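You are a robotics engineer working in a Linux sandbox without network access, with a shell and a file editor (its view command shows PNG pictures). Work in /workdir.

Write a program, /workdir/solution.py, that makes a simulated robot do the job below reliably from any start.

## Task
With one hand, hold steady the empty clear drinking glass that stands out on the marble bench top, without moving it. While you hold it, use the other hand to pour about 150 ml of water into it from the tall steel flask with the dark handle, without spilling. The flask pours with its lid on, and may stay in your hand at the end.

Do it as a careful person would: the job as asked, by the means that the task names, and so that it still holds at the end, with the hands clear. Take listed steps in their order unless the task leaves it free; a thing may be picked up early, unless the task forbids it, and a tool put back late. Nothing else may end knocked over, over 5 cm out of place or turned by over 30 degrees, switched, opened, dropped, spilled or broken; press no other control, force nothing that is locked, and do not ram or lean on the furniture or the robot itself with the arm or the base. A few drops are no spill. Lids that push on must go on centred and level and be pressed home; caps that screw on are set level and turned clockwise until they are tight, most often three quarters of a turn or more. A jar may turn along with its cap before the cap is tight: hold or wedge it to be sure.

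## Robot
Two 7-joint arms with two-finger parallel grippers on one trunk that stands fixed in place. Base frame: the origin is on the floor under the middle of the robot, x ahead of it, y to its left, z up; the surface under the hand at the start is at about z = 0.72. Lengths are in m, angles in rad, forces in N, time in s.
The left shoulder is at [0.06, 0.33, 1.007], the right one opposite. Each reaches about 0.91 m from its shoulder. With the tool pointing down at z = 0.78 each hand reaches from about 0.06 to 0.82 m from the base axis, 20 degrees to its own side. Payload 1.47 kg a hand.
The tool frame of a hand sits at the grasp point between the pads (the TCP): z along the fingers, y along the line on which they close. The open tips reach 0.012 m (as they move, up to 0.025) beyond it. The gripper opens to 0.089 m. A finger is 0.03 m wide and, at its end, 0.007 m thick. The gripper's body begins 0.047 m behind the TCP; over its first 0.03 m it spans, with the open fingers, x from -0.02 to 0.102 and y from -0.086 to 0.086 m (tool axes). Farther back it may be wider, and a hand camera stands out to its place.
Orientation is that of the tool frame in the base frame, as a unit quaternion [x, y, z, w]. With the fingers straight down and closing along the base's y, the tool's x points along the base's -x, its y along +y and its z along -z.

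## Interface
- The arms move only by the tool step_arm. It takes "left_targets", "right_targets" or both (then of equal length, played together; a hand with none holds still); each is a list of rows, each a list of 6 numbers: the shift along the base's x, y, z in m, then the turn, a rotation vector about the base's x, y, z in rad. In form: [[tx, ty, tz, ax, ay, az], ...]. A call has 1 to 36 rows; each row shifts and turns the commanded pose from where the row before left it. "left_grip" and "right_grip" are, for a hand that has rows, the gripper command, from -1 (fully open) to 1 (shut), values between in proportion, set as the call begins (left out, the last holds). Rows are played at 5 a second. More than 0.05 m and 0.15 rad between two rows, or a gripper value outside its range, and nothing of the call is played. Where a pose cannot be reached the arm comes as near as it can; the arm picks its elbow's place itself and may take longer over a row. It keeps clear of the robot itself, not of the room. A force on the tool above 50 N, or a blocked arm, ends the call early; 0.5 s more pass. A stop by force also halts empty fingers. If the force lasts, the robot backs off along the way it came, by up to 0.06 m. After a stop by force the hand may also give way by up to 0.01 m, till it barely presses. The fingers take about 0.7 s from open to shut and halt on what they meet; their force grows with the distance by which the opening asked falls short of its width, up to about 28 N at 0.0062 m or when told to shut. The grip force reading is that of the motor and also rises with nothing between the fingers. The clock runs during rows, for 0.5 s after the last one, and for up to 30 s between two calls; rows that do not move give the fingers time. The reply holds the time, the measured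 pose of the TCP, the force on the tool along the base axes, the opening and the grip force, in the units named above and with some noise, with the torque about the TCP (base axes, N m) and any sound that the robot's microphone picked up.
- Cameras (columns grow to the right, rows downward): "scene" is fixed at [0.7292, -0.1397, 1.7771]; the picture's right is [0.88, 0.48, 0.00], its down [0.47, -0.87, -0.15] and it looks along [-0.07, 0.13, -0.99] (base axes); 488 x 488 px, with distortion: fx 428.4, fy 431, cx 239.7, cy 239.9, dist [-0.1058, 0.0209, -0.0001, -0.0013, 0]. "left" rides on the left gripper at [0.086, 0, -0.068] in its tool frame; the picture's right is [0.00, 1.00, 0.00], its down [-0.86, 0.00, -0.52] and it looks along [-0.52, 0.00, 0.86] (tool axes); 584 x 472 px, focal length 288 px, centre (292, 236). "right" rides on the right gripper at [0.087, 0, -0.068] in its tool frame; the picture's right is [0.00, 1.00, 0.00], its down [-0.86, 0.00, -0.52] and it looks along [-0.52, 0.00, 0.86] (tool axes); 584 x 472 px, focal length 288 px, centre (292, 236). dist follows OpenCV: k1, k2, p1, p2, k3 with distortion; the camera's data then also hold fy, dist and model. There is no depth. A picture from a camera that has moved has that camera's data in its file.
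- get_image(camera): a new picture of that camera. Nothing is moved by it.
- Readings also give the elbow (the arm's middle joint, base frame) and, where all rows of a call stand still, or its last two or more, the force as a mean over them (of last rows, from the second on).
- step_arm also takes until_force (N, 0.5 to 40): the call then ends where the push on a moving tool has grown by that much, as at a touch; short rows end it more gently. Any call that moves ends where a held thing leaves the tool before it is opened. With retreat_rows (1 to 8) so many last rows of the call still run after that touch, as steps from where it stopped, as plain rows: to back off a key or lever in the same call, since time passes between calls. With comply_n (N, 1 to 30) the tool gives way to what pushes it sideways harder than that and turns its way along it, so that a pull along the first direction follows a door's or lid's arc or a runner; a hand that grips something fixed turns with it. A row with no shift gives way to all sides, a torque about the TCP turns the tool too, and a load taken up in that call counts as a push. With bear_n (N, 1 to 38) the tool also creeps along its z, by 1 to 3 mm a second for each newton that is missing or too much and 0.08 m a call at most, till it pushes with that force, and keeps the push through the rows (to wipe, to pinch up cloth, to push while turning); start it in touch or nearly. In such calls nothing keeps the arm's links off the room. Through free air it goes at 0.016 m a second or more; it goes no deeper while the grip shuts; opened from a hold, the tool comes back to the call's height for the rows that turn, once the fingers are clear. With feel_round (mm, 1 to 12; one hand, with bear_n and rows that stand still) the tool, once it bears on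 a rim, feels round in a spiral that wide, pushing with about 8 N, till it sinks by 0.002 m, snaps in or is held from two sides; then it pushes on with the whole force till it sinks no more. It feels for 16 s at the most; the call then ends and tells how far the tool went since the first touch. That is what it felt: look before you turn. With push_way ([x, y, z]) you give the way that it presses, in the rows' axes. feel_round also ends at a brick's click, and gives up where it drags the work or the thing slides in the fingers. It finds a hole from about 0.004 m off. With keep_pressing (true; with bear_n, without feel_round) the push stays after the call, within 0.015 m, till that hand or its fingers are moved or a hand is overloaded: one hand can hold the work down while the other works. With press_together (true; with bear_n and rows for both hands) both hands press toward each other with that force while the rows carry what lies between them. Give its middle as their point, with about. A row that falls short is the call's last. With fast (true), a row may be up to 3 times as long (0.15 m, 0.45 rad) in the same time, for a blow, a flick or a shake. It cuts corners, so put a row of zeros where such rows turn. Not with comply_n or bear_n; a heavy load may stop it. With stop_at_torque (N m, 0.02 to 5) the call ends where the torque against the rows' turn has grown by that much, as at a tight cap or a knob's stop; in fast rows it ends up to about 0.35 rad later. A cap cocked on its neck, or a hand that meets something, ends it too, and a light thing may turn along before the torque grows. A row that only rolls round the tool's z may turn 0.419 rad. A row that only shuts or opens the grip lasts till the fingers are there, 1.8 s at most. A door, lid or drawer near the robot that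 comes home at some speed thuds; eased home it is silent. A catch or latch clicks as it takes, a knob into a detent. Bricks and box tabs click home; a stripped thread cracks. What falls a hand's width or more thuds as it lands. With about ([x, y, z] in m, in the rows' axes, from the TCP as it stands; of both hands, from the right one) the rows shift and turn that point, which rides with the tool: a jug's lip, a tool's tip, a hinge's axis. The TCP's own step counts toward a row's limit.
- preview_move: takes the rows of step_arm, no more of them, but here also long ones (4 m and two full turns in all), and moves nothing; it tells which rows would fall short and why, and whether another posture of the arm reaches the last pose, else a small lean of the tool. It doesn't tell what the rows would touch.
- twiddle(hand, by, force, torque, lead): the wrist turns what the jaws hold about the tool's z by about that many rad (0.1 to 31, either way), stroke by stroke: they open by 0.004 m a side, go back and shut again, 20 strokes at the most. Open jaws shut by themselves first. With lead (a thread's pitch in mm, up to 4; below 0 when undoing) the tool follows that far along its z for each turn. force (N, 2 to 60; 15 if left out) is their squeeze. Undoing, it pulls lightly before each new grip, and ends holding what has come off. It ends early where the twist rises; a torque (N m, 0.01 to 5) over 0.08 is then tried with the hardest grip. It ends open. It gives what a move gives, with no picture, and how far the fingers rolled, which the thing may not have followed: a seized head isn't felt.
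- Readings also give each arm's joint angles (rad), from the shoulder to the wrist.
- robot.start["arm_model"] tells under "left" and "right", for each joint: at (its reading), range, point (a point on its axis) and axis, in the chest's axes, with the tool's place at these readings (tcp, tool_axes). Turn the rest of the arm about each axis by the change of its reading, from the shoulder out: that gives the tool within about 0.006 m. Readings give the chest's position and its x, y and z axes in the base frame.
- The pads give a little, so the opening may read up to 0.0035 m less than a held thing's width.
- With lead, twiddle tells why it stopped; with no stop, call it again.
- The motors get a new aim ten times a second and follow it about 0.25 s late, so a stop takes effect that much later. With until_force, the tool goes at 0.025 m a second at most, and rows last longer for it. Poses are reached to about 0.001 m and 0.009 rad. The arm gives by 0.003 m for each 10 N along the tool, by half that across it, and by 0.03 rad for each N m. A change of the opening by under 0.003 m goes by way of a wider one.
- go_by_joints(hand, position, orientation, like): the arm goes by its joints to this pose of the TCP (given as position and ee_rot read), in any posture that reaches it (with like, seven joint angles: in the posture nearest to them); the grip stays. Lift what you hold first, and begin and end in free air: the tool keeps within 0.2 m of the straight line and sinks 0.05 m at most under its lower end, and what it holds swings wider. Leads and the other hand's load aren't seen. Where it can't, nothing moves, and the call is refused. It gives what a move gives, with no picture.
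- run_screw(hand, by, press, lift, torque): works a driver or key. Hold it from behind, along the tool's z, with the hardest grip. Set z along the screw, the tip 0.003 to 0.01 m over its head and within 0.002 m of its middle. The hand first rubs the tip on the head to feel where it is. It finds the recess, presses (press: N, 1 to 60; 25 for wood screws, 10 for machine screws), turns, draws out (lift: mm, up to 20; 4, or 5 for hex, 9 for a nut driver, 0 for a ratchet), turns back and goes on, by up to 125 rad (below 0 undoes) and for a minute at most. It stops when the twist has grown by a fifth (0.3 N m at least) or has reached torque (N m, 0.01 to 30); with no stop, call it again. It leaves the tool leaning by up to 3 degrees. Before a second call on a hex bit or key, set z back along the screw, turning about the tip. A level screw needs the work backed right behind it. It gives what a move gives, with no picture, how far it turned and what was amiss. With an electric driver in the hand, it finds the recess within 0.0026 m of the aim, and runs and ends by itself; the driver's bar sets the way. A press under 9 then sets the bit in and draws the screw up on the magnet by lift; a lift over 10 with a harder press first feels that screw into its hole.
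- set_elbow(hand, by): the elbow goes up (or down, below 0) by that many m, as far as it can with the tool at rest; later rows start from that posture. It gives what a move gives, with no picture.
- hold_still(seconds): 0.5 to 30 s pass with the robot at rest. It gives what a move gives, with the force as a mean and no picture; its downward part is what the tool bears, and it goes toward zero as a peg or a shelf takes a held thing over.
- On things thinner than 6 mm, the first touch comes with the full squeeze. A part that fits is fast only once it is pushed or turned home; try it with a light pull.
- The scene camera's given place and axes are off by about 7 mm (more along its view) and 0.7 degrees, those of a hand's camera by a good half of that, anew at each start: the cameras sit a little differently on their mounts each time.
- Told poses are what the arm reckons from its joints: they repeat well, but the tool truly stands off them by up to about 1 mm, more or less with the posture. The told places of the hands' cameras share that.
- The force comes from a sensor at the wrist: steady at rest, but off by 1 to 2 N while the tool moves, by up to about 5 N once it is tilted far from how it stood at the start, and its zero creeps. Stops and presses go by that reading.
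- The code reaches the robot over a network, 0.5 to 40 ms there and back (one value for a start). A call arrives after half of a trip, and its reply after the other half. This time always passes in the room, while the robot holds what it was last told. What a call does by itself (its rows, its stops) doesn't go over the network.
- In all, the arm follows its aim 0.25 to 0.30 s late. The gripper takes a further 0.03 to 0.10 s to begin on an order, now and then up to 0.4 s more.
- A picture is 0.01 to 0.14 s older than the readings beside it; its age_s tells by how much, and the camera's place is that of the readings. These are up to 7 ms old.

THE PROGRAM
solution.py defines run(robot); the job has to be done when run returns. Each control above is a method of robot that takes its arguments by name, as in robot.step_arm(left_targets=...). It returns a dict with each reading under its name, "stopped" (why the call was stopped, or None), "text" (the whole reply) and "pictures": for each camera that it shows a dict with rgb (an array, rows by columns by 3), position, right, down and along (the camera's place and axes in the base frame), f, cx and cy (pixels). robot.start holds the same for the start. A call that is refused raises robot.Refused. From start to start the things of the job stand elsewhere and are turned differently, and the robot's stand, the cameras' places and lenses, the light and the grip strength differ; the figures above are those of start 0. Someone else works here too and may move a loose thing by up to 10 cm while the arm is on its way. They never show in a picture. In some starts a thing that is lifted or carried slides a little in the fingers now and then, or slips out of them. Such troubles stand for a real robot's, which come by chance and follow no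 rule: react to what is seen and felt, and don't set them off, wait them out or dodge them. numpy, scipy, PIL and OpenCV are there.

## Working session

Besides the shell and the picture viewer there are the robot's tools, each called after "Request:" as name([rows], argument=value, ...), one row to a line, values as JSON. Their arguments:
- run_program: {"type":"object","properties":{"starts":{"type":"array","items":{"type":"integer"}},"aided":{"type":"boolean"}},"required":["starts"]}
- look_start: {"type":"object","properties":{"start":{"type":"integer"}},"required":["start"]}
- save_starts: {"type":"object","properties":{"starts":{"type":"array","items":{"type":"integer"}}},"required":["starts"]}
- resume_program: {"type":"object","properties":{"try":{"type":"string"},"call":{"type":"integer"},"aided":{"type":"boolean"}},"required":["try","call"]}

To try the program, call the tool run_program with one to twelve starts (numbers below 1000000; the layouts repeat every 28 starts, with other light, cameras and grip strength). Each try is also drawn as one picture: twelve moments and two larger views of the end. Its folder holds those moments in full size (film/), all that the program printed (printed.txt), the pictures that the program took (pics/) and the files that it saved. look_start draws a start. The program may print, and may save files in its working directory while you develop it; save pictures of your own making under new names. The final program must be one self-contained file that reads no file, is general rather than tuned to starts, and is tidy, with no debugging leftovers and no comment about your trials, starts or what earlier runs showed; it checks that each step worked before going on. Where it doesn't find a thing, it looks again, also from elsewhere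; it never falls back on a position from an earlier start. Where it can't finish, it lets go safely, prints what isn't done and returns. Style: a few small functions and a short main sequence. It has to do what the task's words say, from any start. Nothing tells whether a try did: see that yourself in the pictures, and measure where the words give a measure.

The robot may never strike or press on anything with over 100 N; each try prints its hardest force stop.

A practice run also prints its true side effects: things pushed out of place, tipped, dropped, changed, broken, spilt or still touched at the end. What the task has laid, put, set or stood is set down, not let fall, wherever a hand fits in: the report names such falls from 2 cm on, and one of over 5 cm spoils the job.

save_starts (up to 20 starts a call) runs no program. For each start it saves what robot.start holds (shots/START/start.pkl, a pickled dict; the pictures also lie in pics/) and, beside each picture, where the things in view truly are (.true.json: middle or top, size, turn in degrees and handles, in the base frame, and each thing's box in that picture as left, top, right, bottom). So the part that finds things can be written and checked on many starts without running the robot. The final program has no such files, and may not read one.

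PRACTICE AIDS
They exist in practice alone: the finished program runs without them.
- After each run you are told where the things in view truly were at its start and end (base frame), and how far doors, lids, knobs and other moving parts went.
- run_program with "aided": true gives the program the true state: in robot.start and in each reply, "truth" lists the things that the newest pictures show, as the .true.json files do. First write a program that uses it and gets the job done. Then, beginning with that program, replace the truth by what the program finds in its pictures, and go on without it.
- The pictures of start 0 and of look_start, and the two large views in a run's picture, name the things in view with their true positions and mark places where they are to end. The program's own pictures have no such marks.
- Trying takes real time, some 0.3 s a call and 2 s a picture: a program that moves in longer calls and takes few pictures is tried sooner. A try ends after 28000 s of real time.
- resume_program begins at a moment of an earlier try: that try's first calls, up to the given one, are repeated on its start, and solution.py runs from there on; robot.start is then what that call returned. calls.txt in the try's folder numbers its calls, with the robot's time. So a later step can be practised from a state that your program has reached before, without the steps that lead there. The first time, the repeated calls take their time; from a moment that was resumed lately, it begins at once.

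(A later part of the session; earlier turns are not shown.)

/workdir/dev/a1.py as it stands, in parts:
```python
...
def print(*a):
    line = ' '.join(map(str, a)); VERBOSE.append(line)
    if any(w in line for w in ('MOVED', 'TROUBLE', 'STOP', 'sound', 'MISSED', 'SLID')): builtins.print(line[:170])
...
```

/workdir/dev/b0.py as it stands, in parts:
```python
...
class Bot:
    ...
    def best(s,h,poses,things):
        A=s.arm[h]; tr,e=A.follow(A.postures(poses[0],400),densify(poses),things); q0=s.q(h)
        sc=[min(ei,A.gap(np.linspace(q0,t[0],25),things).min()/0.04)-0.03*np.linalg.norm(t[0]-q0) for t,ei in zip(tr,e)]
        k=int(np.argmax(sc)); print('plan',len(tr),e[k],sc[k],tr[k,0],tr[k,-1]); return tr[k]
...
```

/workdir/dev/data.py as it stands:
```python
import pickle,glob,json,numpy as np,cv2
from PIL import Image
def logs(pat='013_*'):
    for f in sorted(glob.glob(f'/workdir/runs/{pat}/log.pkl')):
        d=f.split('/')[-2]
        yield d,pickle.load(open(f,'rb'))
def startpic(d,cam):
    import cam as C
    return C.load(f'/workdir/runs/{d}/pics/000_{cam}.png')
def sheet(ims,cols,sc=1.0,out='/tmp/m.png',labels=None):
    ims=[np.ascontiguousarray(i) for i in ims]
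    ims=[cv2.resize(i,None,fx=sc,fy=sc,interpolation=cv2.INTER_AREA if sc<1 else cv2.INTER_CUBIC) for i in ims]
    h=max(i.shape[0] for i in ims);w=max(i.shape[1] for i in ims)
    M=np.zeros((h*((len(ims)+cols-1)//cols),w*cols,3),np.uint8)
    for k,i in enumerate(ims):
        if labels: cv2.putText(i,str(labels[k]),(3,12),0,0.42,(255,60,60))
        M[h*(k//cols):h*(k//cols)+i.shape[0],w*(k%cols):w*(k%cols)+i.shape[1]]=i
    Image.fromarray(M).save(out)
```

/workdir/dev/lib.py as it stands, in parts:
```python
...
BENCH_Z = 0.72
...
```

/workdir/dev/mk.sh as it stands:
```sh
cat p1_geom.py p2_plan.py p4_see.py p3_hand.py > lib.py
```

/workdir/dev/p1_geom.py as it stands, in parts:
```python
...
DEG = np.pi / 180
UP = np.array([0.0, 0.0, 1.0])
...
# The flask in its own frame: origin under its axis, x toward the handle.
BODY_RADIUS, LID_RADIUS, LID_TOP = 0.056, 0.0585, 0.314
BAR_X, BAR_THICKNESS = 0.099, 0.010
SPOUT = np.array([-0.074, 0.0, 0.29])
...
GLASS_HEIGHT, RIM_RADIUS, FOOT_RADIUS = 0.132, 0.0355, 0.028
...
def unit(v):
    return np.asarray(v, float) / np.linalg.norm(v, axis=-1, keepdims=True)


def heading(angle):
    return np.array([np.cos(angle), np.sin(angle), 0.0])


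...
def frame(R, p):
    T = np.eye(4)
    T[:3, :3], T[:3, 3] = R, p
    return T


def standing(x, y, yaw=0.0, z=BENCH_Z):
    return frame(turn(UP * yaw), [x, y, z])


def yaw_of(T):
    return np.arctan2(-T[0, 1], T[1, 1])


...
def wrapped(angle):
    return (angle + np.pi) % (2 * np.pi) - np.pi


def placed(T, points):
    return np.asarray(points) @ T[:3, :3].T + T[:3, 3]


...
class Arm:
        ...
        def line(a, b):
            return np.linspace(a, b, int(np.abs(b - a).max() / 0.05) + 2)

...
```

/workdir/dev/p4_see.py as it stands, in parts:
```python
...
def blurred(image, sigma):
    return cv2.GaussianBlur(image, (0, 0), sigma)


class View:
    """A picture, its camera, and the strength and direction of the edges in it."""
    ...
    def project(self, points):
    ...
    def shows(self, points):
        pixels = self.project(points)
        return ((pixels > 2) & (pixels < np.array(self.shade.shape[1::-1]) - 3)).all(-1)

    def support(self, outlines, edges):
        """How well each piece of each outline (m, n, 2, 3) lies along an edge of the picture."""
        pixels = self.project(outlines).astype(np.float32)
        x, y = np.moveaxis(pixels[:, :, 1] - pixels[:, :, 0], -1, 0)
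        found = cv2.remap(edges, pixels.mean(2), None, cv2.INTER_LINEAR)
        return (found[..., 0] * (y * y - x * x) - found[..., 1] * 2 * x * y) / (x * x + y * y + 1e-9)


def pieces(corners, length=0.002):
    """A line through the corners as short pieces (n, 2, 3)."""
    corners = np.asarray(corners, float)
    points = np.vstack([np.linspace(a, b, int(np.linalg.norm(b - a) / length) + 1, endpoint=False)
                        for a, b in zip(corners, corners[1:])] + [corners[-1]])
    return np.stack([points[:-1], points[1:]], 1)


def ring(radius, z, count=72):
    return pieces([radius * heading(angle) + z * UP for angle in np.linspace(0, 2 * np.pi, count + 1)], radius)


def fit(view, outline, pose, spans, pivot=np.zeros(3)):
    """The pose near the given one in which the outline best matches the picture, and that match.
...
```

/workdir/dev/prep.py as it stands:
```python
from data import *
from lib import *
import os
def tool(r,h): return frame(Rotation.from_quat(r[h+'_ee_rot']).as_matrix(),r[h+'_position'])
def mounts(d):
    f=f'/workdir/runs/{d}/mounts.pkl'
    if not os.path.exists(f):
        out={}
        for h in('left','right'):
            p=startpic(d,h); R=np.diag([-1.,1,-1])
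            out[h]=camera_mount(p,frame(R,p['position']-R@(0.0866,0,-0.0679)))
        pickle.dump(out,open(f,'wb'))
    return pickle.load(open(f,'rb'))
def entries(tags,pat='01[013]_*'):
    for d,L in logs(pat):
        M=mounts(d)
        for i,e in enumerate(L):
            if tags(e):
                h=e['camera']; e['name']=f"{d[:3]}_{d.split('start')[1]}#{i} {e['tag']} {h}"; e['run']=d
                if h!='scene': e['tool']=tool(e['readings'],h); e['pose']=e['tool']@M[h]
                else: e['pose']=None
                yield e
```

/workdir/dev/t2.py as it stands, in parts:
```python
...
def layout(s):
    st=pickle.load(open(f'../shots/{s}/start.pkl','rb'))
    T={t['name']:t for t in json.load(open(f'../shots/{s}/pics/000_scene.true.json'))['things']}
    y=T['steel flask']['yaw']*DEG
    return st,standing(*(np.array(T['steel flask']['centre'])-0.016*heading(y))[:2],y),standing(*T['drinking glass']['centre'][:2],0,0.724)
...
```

View /tmp/m1.png

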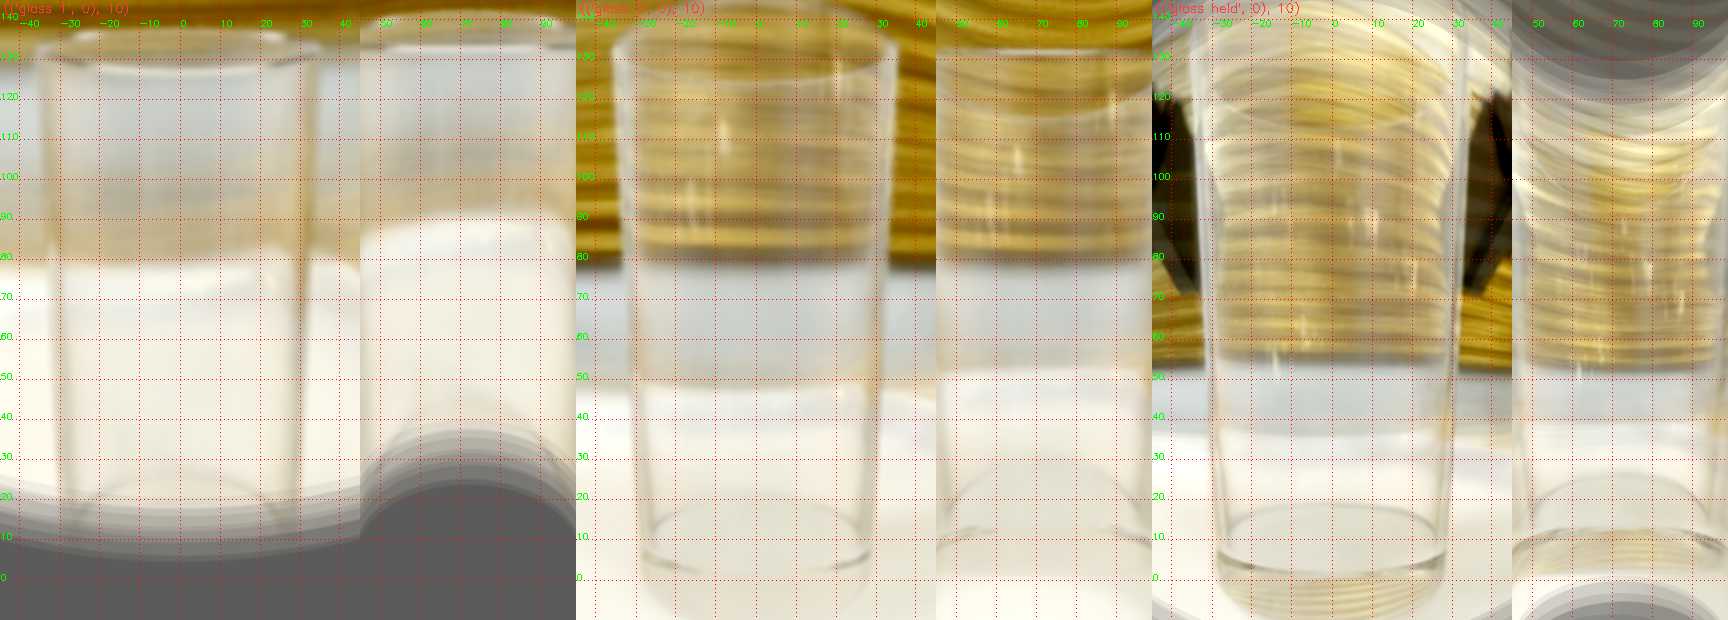

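View /tmp/m.png

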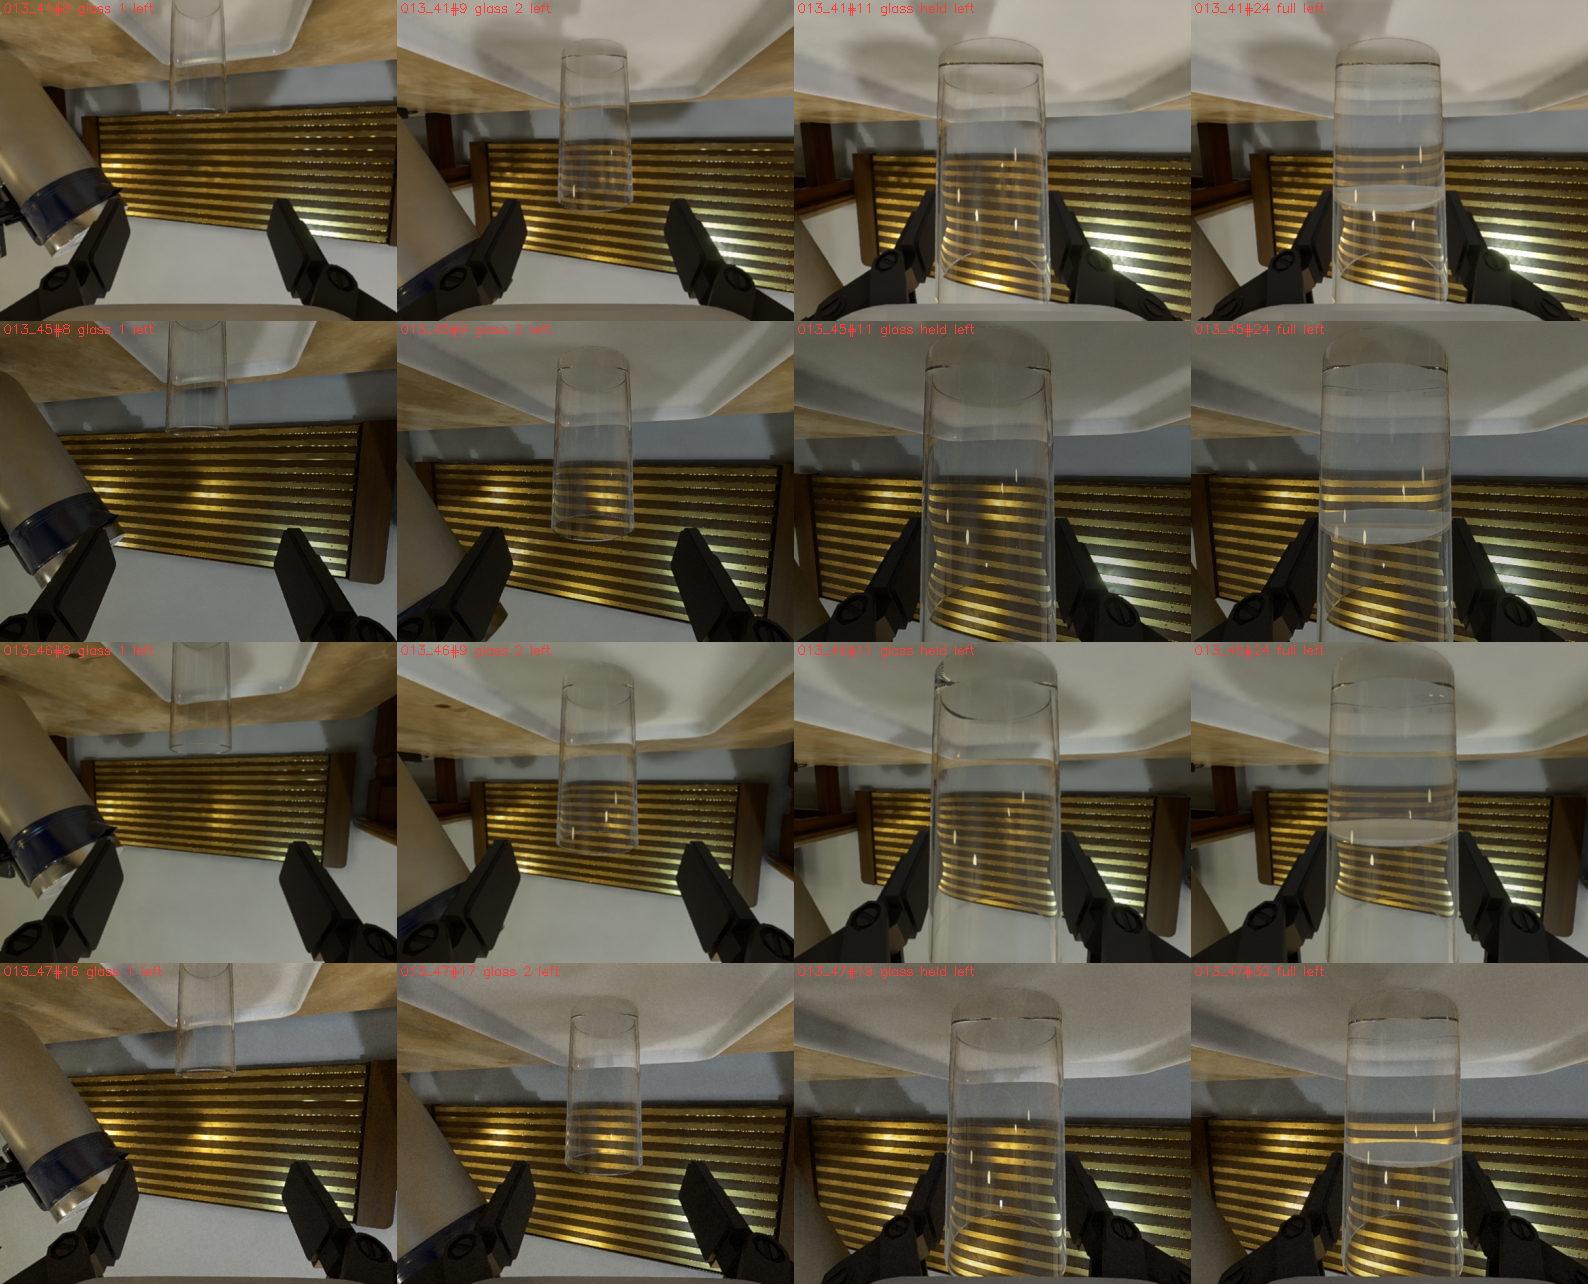

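```bash
cd /workdir/dev; python3 - <<'E'
s=open('p1_geom.py').read()
s=s.replace("BODY_RADIUS, LID_RADIUS, LID_TOP = 0.056, 0.0585, 0.314","BODY_RADIUS, LID_RADIUS, LID_TOP = 0.056, 0.058, 0.3115")
s=s.replace("BAR_X, BAR_THICKNESS = 0.099, 0.010","BAR_X, BAR_THICKNESS = 0.1005, 0.010")
open('p1_geom.py','w').write(s)
E
cat >> p4_see.py <<'E'


def sides(eye, low, high):
    """The two edges that a cone between two rings (radius, z) shows to the eye."""
    facing, distance = np.arctan2(eye[1], eye[0]), np.hypot(*eye[:2])
    return [pieces([radius * heading(facing + side * np.arccos(min(1, radius / distance))) + z * UP
                    for radius, z in (low, high)], 0.004) for side in (-1, 1)]


def glass_outline(eye):
    return np.vstack([ring(RIM_RADIUS - 0.001, GLASS_HEIGHT, 48), ring(FOOT_RADIUS - 0.001, 0.012, 24),
                      *sides(eye, (FOOT_RADIUS, 0.01), (RIM_RADIUS - 0.0005, GLASS_HEIGHT))])


HANDLE = np.vstack([pieces([(x, 0, z) for x, z in line], 0.003) for line in (
    [(0.06, 0.282), (0.093, 0.278), (0.099, 0.274), (0.1025, 0.265), (0.1045, 0.2), (0.1045, 0.153), (0.101, 0.1495), (0.06, 0.151)],
    [(0.06, 0.159), (0.097, 0.159), (0.0965, 0.2), (0.094, 0.2635), (0.06, 0.268)])])


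def flask_outline(eye):
    """The edges of the flask that can be seen from a point in its own frame."""
    faces_eye = np.cross(HANDLE[:, 1] - HANDLE[:, 0], eye - HANDLE[:, 0])[:, 1] < 0
    handle = HANDLE + np.where(faces_eye, -0.0105, 0.0125)[:, None, None] * (0, np.sign(eye[1]), 0)
    outline = np.vstack([handle, *(ring(LID_RADIUS, z) for z in (LID_TOP, 0.2925, 0.2365)),
                         *sides(eye, (BODY_RADIUS, 0.12), (LID_RADIUS, LID_TOP))])
    sight = outline[:, :1] + unit(eye - outline[:, :1]) * np.arange(0.004, 0.17, 0.004)[:, None]
    hidden = (np.hypot(sight[..., 0], sight[..., 1]) < BODY_RADIUS - 0.001) & (sight[..., 2] < LID_TOP - 0.001)
    return outline[~hidden.any(1)]


def locate(view, outline_for, pose, spans, pivot=np.zeros(3)):
    """Fit a thing's outline widely, then closely with the edges that it shows from there."""
    for part in (1, 0.2):
        outline = outline_for(placed(np.linalg.inv(pose), view.pose[:3, 3]))
        outline = outline[view.shows(placed(pose, outline[:, 0]))]
        if len(outline) < 30:
            return pose, 0.0
        pose, match = fit(view, outline, pose, part * np.array(spans), pivot)
    return pose, match
E
sh mk.sh; cat > f5.py <<'E'
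from prep import *
import sys,time
np.set_printoptions(precision=1, suppress=True, linewidth=200)
rng=np.random.default_rng(1)
def draw(e,v,P,of):
    im=(255*(e['picture']['rgb']/255.)**0.7).astype(np.uint8)
    o=of(placed(np.linalg.inv(P),v.pose[:3,3]))
    for a,b in v.project(placed(P,o))[::2]: cv2.line(im,tuple(np.round(a).astype(int)),tuple(np.round(b).astype(int)),(255,0,0))
    return im
if __name__=='__main__':
  key=sys.argv[1]; of={'flask':flask_outline,'glass':glass_outline}[key]
  R={};W=[]
  for e in entries(lambda e:e['tag'] in(key+' 1',key+' 2',key+' 3','glass held' if key=='glass' else ''),'013_*'):
    v=View(e['picture'],e['pose']); F=e[key]
    far=e['tag'].endswith('1'); s=0.03 if far else 0.012; a=(0.25 if far else 0.1)*(key=='flask')
    P0=F@standing(*rng.uniform(-0.6*s,0.6*s,2),rng.uniform(-0.6*a,0.6*a),0)
    t=time.time();P,m=locate(v,of,P0,[s,s,0.002,0,0,a],np.array([0.05,0,0])); t=time.time()-t
    if key=='flask': d=placed(np.linalg.inv(F)@P,[BAR_X,0,0])-[BAR_X,0,0]; d[1]*=np.sign(placed(np.linalg.inv(F),v.pose[:3,3])[1])
    else: z=unit(e['tool'][:3,2]*(1,1,0)); d=P[:3,3]-F[:3,3]; d=np.array([d@z,d@np.cross(UP,z),d[2]])
    r=np.r_[d*1000,wrapped(yaw_of(P)-yaw_of(F))/DEG,m*10]
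    R.setdefault(e['tag'],[]).append(r); W.append((np.hypot(*d[:2]),e['name'],r,draw(e,v,P,of)))
  for k,r in R.items(): r=np.array(r); print(k,len(r),'mean',r.mean(0),'std',r.std(0),'min match',r[:,4].min())
  W.sort(key=lambda w:-w[0]); print(t)
  for w in W[:8]: print(w[1],w[2])
  sheet([w[3] for w in W[:6]],3,0.9,labels=[w[1] for w in W[:6]],out=f'/tmp/{key}.png')
E
export OMP_NUM_THREADS=1 OPENBLAS_NUM_THREADS=1; python3 f5.py flask > /tmp/a.txt & python3 f5.py glass; wait; cat /tmp/a.txt
```

```text
glass 1 10 mean [-3.3  0.3  2.1  0.   9.2] std [1.  0.6 0.3 0.  0.9] min match 7.9051594734191895
glass 2 10 mean [-2.1  0.2  0.2  0.   7.2] std [0.5 0.7 0.4 0.  0.6] min match 6.118721008300781
glass 3 10 mean [-0.3  0.2 -0.3  0.   6.4] std [1.3 0.8 0.7 0.  0.5] min match 5.681417465209961
glass held 10 mean [-1.5  0.6  0.   0.   8. ] std [0.6 0.6 0.7 0.  1. ] min match 5.269407272338867
0.34928464889526367
013_42#16 glass 1 left [-5.1  0.6  2.4  0.  10.5]
013_47#16 glass 1 left [-4.   1.2  1.9  0.   9.6]
013_39#16 glass 1 left [-4.   0.5  2.4  0.   8.8]
013_43#8 glass 1 left [-3.7  0.   1.7  0.   9.8]
013_31#8 glass 1 left [-3.7  0.3  2.   0.   8.2]
013_48#16 glass 1 left [-3.6 -0.5  2.4  0.  10.5]
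013_47#17 glass 2 left [-3.2 -0.2 -0.4  0.   8.1]
013_41#8 glass 1 left [-3.  -0.3  2.   0.   7.9]
flask 1 36 mean [ 0.2  1.   0.7 -0.3 13.7] std [0.7 1.1 1.  0.8 1.1] min match 11.20903491973877
flask 2 18 mean [-0.2 -0.1 -0.2  0.1 11.8] std [0.6 0.9 0.7 0.5 1.2] min match 9.155402183532715
flask 3 18 mean [ 0.3 -0.8 -0.1 -0.6  8.4] std [0.9 1.2 1.  4.3 1.1] min match 5.9844279289245605
1.112915277481079
013_41#27 flask 1 right [ 0.4  4.1 -0.8 -2.4 12.6]
013_47#11 flask 3 right [-1.2 -3.9  0.   8.3  8.3]
013_41#1 flask 1 right [ 1.1  3.2 -0.3 -1.5 13.3]
013_42#9 flask 1 right [-0.2  2.9  0.7 -1.4 13.9]
013_31#1 flask 1 right [ 0.2  2.9  0.8 -1.6 14.1]
013_45#2 flask 2 right [-1.4 -2.5 -0.8  0.9 10.9]
013_44#9 flask 1 right [ 0.5  2.7 -1.2 -1.5 14.7]
013_41#3 flask 3 right [ 1.  -2.1 -1.  -3.7  9.8]
```

```bash
cd /workdir/dev; sed -i 's/\*sides(eye, (FOOT_RADIUS, 0.01), (RIM_RADIUS - 0.0005, GLASS_HEIGHT))/*sides(eye, (FOOT_RADIUS, 0.0), (RIM_RADIUS, GLASS_HEIGHT))/' p4_see.py; cat >> p4_see.py <<'E'


def likely_spots(view, outline, z, count):
    """The spots on the bench at which an outline that is alike from all sides matches best."""
    spots = np.stack(np.meshgrid(np.arange(0.3, 0.97, 0.004), np.arange(-0.55, 0.33, 0.004), z), -1)[:, :, 0]
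    edges = blurred(view.edges, 1.5)
    matches = np.array([view.support(outline + row[:, None, None], edges).mean(1) for row in spots])
    peaks = matches == ndimage.maximum_filter(matches, 9)
    return spots[peaks][np.argsort(-matches[peaks])[:count]]


DARK_PARTS = np.array([(x, y, 0.275) for x in (0.08, 0.088, 0.096) for y in (-0.006, 0, 0.006)]
                      + [(-0.067, y, 0.288) for y in (-0.006, 0, 0.006)])
BESIDE_HANDLE = np.array([(x, y, 0.278) for x in (0.088, 0.096) for y in (-0.022, 0.022)] + [(0.115, y, 0.278) for y in (-0.006, 0.006)])


def handle_yaw(view, spot):
    """The heading in which the dark handle stands out from a flask at this spot."""
    yaws = np.arange(-180, 180, 3) * DEG
    grey = view.shade.mean(2)
    dark, beside = (cv2.remap(grey, view.project(np.array([placed(standing(*spot[:2], yaw), points) for yaw in yaws])).astype(np.float32),
                              None, cv2.INTER_LINEAR, borderValue=float(grey.mean())).mean(1) for points in (DARK_PARTS, BESIDE_HANDLE))
    contrast = 0.5 * beside - dark
    return yaws[np.argmax(contrast)], contrast


def find_flask(view):
    spots = likely_spots(view, np.vstack([ring(LID_RADIUS, LID_TOP, 36), ring(0.033, LID_TOP, 12)]), BENCH_Z, 3)
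    return [locate(view, flask_outline, standing(*spot[:2], handle_yaw(view, spot)[0]), [0.006, 0.006, 0, 0, 0, 0.1]) for spot in spots]


def find_glass(view):
    spots = likely_spots(view, ring(RIM_RADIUS - 0.001, GLASS_HEIGHT, 36), 0.724, 6)
    return [locate(view, glass_outline, standing(*spot[:2], 0, spot[2]), [0.004, 0.004, 0, 0, 0, 0]) for spot in spots]
E
sh mk.sh; cat > f6.py <<'E'
from prep import *
from t2 import layout
from f5 import draw
import sys,time
np.set_printoptions(precision=2, suppress=True, linewidth=200)
key=sys.argv[1]; W=[]
def cases():
    for n in range(40):
        st,F,G=layout(n); yield dict(name=str(n),picture=st['pictures']['scene'],flask=F,glass=G)
    yield from entries(lambda e:e['camera']=='scene' and (key=='glass' or e['tag']=='flask entry'),'013_*')
for e in cases():
    v=View(e['picture']); F=e[key]; t=time.time()
    r={'flask':find_flask,'glass':find_glass}[key](v); t=time.time()-t
    err=np.array([np.linalg.norm(P[:2,3]-F[:2,3]) for P,m in r]); m=np.array([m for P,m in r]); k=np.argmin(err)
    print(e['name'],'rank',k,f'err {err[k]*1000:.0f} yaw {wrapped(yaw_of(r[k][0])-yaw_of(F))/DEG:.0f} match {m[k]:.2f} others {np.delete(m,k).max():.2f} {t:.1f}s')
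    W.append((m[k]-np.delete(m,k).max(),e['name'],draw(e,v,r[np.argmax(m)][0],{'flask':flask_outline,'glass':glass_outline}[key])))
W.sort(key=lambda w:w[0]); sheet([w[2] for w in W[:6]],3,1.0,labels=[w[1] for w in W[:6]],out=f'/tmp/{key}.png')
E
export OMP_NUM_THREADS=1 OPENBLAS_NUM_THREADS=1; python3 f6.py flask > /tmp/a.txt & python3 f6.py glass > /tmp/b.txt; wait; paste /tmp/a.txt /tmp/b.txt | sed 's/ entry scene//g' | cut -c1-150
```

```text
0 rank 0 err 13 yaw 1 match 0.89 others 0.46 3.8s	0 rank 0 err 14 yaw 0 match 1.23 others 0.54 3.1s
1 rank 0 err 4 yaw -1 match 1.30 others 0.20 3.9s	1 rank 0 err 6 yaw 0 match 1.16 others 0.49 3.0s
2 rank 0 err 6 yaw 1 match 1.16 others 0.25 3.6s	2 rank 0 err 13 yaw 0 match 1.18 others 0.67 2.8s
3 rank 0 err 12 yaw -0 match 1.63 others 0.29 3.6s	3 rank 0 err 14 yaw 0 match 1.26 others 0.61 2.9s
4 rank 0 err 2 yaw 1 match 1.07 others 0.47 3.9s	4 rank 0 err 4 yaw 0 match 1.24 others 0.65 2.7s
5 rank 0 err 7 yaw -2 match 0.95 others 0.46 3.5s	5 rank 0 err 9 yaw 0 match 1.30 others 0.51 2.8s
6 rank 0 err 6 yaw -15 match 0.81 others 0.42 3.6s	6 rank 0 err 7 yaw 0 match 1.28 others 0.51 2.9s
7 rank 0 err 5 yaw 5 match 0.78 others 0.21 3.7s	7 rank 0 err 9 yaw 0 match 1.18 others 0.40 2.6s
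8 rank 0 err 9 yaw -16 match 0.77 others 0.45 3.4s	8 rank 0 err 14 yaw 0 match 1.10 others 0.38 2.7s
9 rank 0 err 5 yaw -1 match 1.27 others 0.35 3.7s	9 rank 0 err 2 yaw 0 match 0.65 others 0.79 2.7s
10 rank 0 err 11 yaw -0 match 1.35 others 0.28 3.9s	10 rank 0 err 8 yaw 0 match 1.22 others 0.82 2.7s
11 rank 0 err 5 yaw 1 match 1.29 others 0.24 3.4s	11 rank 0 err 6 yaw 0 match 1.20 others 0.58 2.8s
12 rank 0 err 7 yaw -0 match 1.01 others 0.39 3.7s	12 rank 0 err 11 yaw 0 match 0.88 others 0.55 2.7s
13 rank 0 err 7 yaw 3 match 0.97 others 0.24 3.7s	13 rank 0 err 8 yaw 0 match 1.27 others 0.65 2.9s
14 rank 0 err 12 yaw -1 match 1.30 others 0.20 3.9s	14 rank 0 err 17 yaw 0 match 1.28 others 0.61 2.7s
15 rank 0 err 5 yaw -1 match 1.22 others 0.48 3.9s	15 rank 0 err 4 yaw 0 match 1.07 others 0.57 2.7s
16 rank 0 err 13 yaw 0 match 1.17 others 0.35 3.6s	16 rank 0 err 11 yaw 0 match 1.23 others 0.67 2.9s
17 rank 0 err 5 yaw 0 match 1.06 others 0.49 3.6s	17 rank 0 err 6 yaw 0 match 0.72 others 0.54 2.9s
18 rank 0 err 2 yaw 2 match 0.92 others 0.65 3.7s	18 rank 0 err 3 yaw 0 match 1.25 others 1.05 2.8s
19 rank 0 err 9 yaw -1 match 1.17 others 0.43 3.3s	19 rank 0 err 15 yaw 0 match 1.34 others 0.60 2.9s
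20 rank 0 err 15 yaw -1 match 1.24 others 0.43 3.7s	20 rank 0 err 12 yaw 0 match 0.97 others 0.90 2.8s
21 rank 0 err 16 yaw 0 match 1.06 others 0.24 3.6s	21 rank 0 err 13 yaw 0 match 0.34 others 0.60 2.7s
22 rank 0 err 4 yaw -1 match 1.01 others 0.45 3.8s	22 rank 0 err 11 yaw 0 match 1.22 others 0.68 3.0s
23 rank 0 err 6 yaw -1 match 1.36 others 0.36 3.7s	23 rank 0 err 6 yaw 0 match 1.14 others 0.71 3.0s
24 rank 0 err 7 yaw -1 match 1.08 others 0.19 3.7s	24 rank 0 err 8 yaw 0 match 1.11 others 0.57 2.9s
25 rank 0 err 8 yaw 0 match 0.98 others 0.24 3.4s	25 rank 0 err 8 yaw 0 match 1.03 others 0.52 3.2s
26 rank 0 err 8 yaw 1 match 0.70 others 0.50 3.7s	26 rank 0 err 11 yaw 0 match 1.24 others 0.46 2.9s
27 rank 0 err 13 yaw -0 match 1.52 others 0.22 3.9s	27 rank 0 err 11 yaw 0 match 1.07 others 0.73 2.7s
28 rank 0 err 2 yaw 0 match 1.04 others 0.58 3.6s	28 rank 0 err 3 yaw 0 match 1.05 others 0.51 2.9s
29 rank 0 err 5 yaw -2 match 0.98 others 0.61 3.4s	29 rank 0 err 6 yaw 0 match 1.15 others 0.50 2.9s
30 rank 0 err 21 yaw 0 match 1.42 others 0.04 3.8s	30 rank 0 err 23 yaw 0 match 1.14 others 0.75 2.9s
31 rank 0 err 14 yaw -3 match 1.43 others 0.32 3.7s	31 rank 0 err 14 yaw 0 match 1.19 others 0.60 2.9s
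32 rank 0 err 14 yaw 1 match 1.10 others 0.48 3.6s	32 rank 0 err 13 yaw 0 match 0.51 others 0.57 2.7s
33 rank 0 err 11 yaw -2 match 1.00 others 0.52 3.0s	33 rank 0 err 14 yaw 0 match 1.33 others 0.69 2.8s
34 rank 0 err 11 yaw 1 match 1.31 others 0.48 4.0s	34 rank 0 err 14 yaw 0 match 1.44 others 0.53 2.8s
35 rank 0 err 8 yaw -0 match 1.40 others 0.25 3.7s	35 rank 0 err 11 yaw 0 match 1.27 others 0.41 2.9s
36 rank 0 err 22 yaw -0 match 1.12 others 0.62 3.6s	36 rank 0 err 22 yaw 0 match 1.06 others 0.85 2.8s
37 rank 0 err 17 yaw 5 match 1.32 others 0.45 3.8s	37 rank 0 err 17 yaw 0 match 1.19 others 0.98 2.8s
38 rank 0 err 18 yaw 0 match 1.45 others 0.30 3.3s	38 rank 0 err 22 yaw 0 match 1.14 others 0.56 2.8s
39 rank 0 err 1 yaw -0 match 1.22 others 0.23 3.9s	39 rank 0 err 1 yaw 0 match 1.17 others 0.63 2.8s
013_31#0 flask rank 0 err 15 yaw -3 match 1.38 others 0.30 3.7s	013_31#0 flask rank 0 err 15 yaw 0 match 1.12 others 0.59 2.9s
013_35#0 flask rank 0 err 8 yaw -0 match 1.43 others 0.21 3.8s	013_31#7 glass rank 0 err 15 yaw 0 match 1.24 others 0.52 2.7s
013_38#0 flask rank 0 err 18 yaw 0 match 1.45 others 0.50 3.6s	013_35#0 flask rank 0 err 12 yaw 0 match 1.30 others 0.43 2.8s
013_38#8 flask rank 0 err 20 yaw 1 match 1.05 others 0.33 3.5s	013_35#7 glass rank 0 err 12 yaw 0 match 1.33 others 0.77 2.8s
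013_39#0 flask rank 0 err 1 yaw -0 match 1.24 others 0.21 4.0s	013_38#0 flask rank 0 err 22 yaw 0 match 1.16 others 0.52 2.7s
013_39#8 flask rank 0 err 4 yaw 1 match 1.26 others 0.28 3.7s	013_38#8 flask rank 0 err 22 yaw 0 match 1.06 others 0.59 2.8s
013_41#0 flask rank 0 err 6 yaw 0 match 1.05 others 0.36 3.8s	013_39#0 flask rank 0 err 1 yaw 0 match 1.20 others 0.62 2.7s
013_42#0 flask rank 0 err 18 yaw 14 match 0.76 others 0.31 3.8s	013_39#8 flask rank 0 err 1 yaw 0 match 1.19 others 0.47 2.7s
013_42#8 flask rank 0 err 15 yaw -2 match 0.95 others 0.11 3.7s	013_39#15 glass rank 0 err 1 yaw 0 match 1.23 others 0.40 2.8s
013_43#0 flask rank 0 err 10 yaw -1 match 1.25 others 0.69 4.1s	013_41#0 flask rank 0 err 13 yaw 0 match 1.26 others 0.48 2.6s
013_44#0 flask rank 0 err 14 yaw 1 match 1.21 others 0.63 4.1s	013_41#7 glass rank 0 err 13 yaw 0 match 1.25 others 0.42 2.7s
013_44#8 flask rank 0 err 16 yaw 0 match 1.37 others 0.18 3.9s	013_42#0 flask rank 0 err 13 yaw 0 match 0.95 others 0.47 2.8s
013_45#0 flask rank 0 err 18 yaw -1 match 1.06 others 0.47 3.4s	013_42#8 flask rank 0 err 13 yaw 0 match 0.87 others 0.45 2.8s
013_46#0 flask rank 0 err 17 yaw -10 match 0.76 others 0.39 3.9s	013_42#15 glass rank 0 err 13 yaw 0 match 0.94 others 0.60 3.1s
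013_47#0 flask rank 0 err 6 yaw -0 match 1.68 others 0.24 3.7s	013_43#0 flask rank 0 err 10 yaw 0 match 1.24 others 0.59 2.9s
013_47#8 flask rank 0 err 6 yaw -0 match 1.55 others 0.29 4.2s	013_43#7 glass rank 0 err 10 yaw 0 match 1.27 others 0.59 2.8s
013_48#0 flask rank 0 err 10 yaw -1 match 1.17 others 0.55 3.5s	013_44#0 flask rank 4 err 110 yaw 0 match 0.08 others 0.50 2.7s
013_48#8 flask rank 0 err 14 yaw 0 match 1.00 others 0.55 3.9s	013_44#8 flask rank 0 err 15 yaw 0 match 0.99 others 0.64 2.7s
	013_45#0 flask rank 0 err 15 yaw 0 match 0.27 others 0.38 3.0s
	013_45#7 glass rank 0 err 15 yaw 0 match 0.36 others 0.70 2.8s
	013_46#0 flask rank 5 err 94 yaw 0 match 0.65 others 0.60 2.7s
	013_46#7 glass rank 0 err 18 yaw 0 match 1.30 others 0.56 2.7s
	013_47#0 flask rank 0 err 3 yaw 0 match 1.27 others 0.62 2.8s
	013_47#8 flask rank 0 err 3 yaw 0 match 1.27 others 0.53 2.7s
	013_47#15 glass rank 0 err 3 yaw 0 match 1.28 others 0.32 2.7s
	013_48#0 flask rank 0 err 14 yaw 0 match 1.14 others 0.77 2.8s
	013_48#8 flask rank 0 err 14 yaw 0 match 1.02 others 0.46 2.7s
	013_48#15 glass rank 0 err 13 yaw 0 match 1.16 others 0.81 2.7s
```

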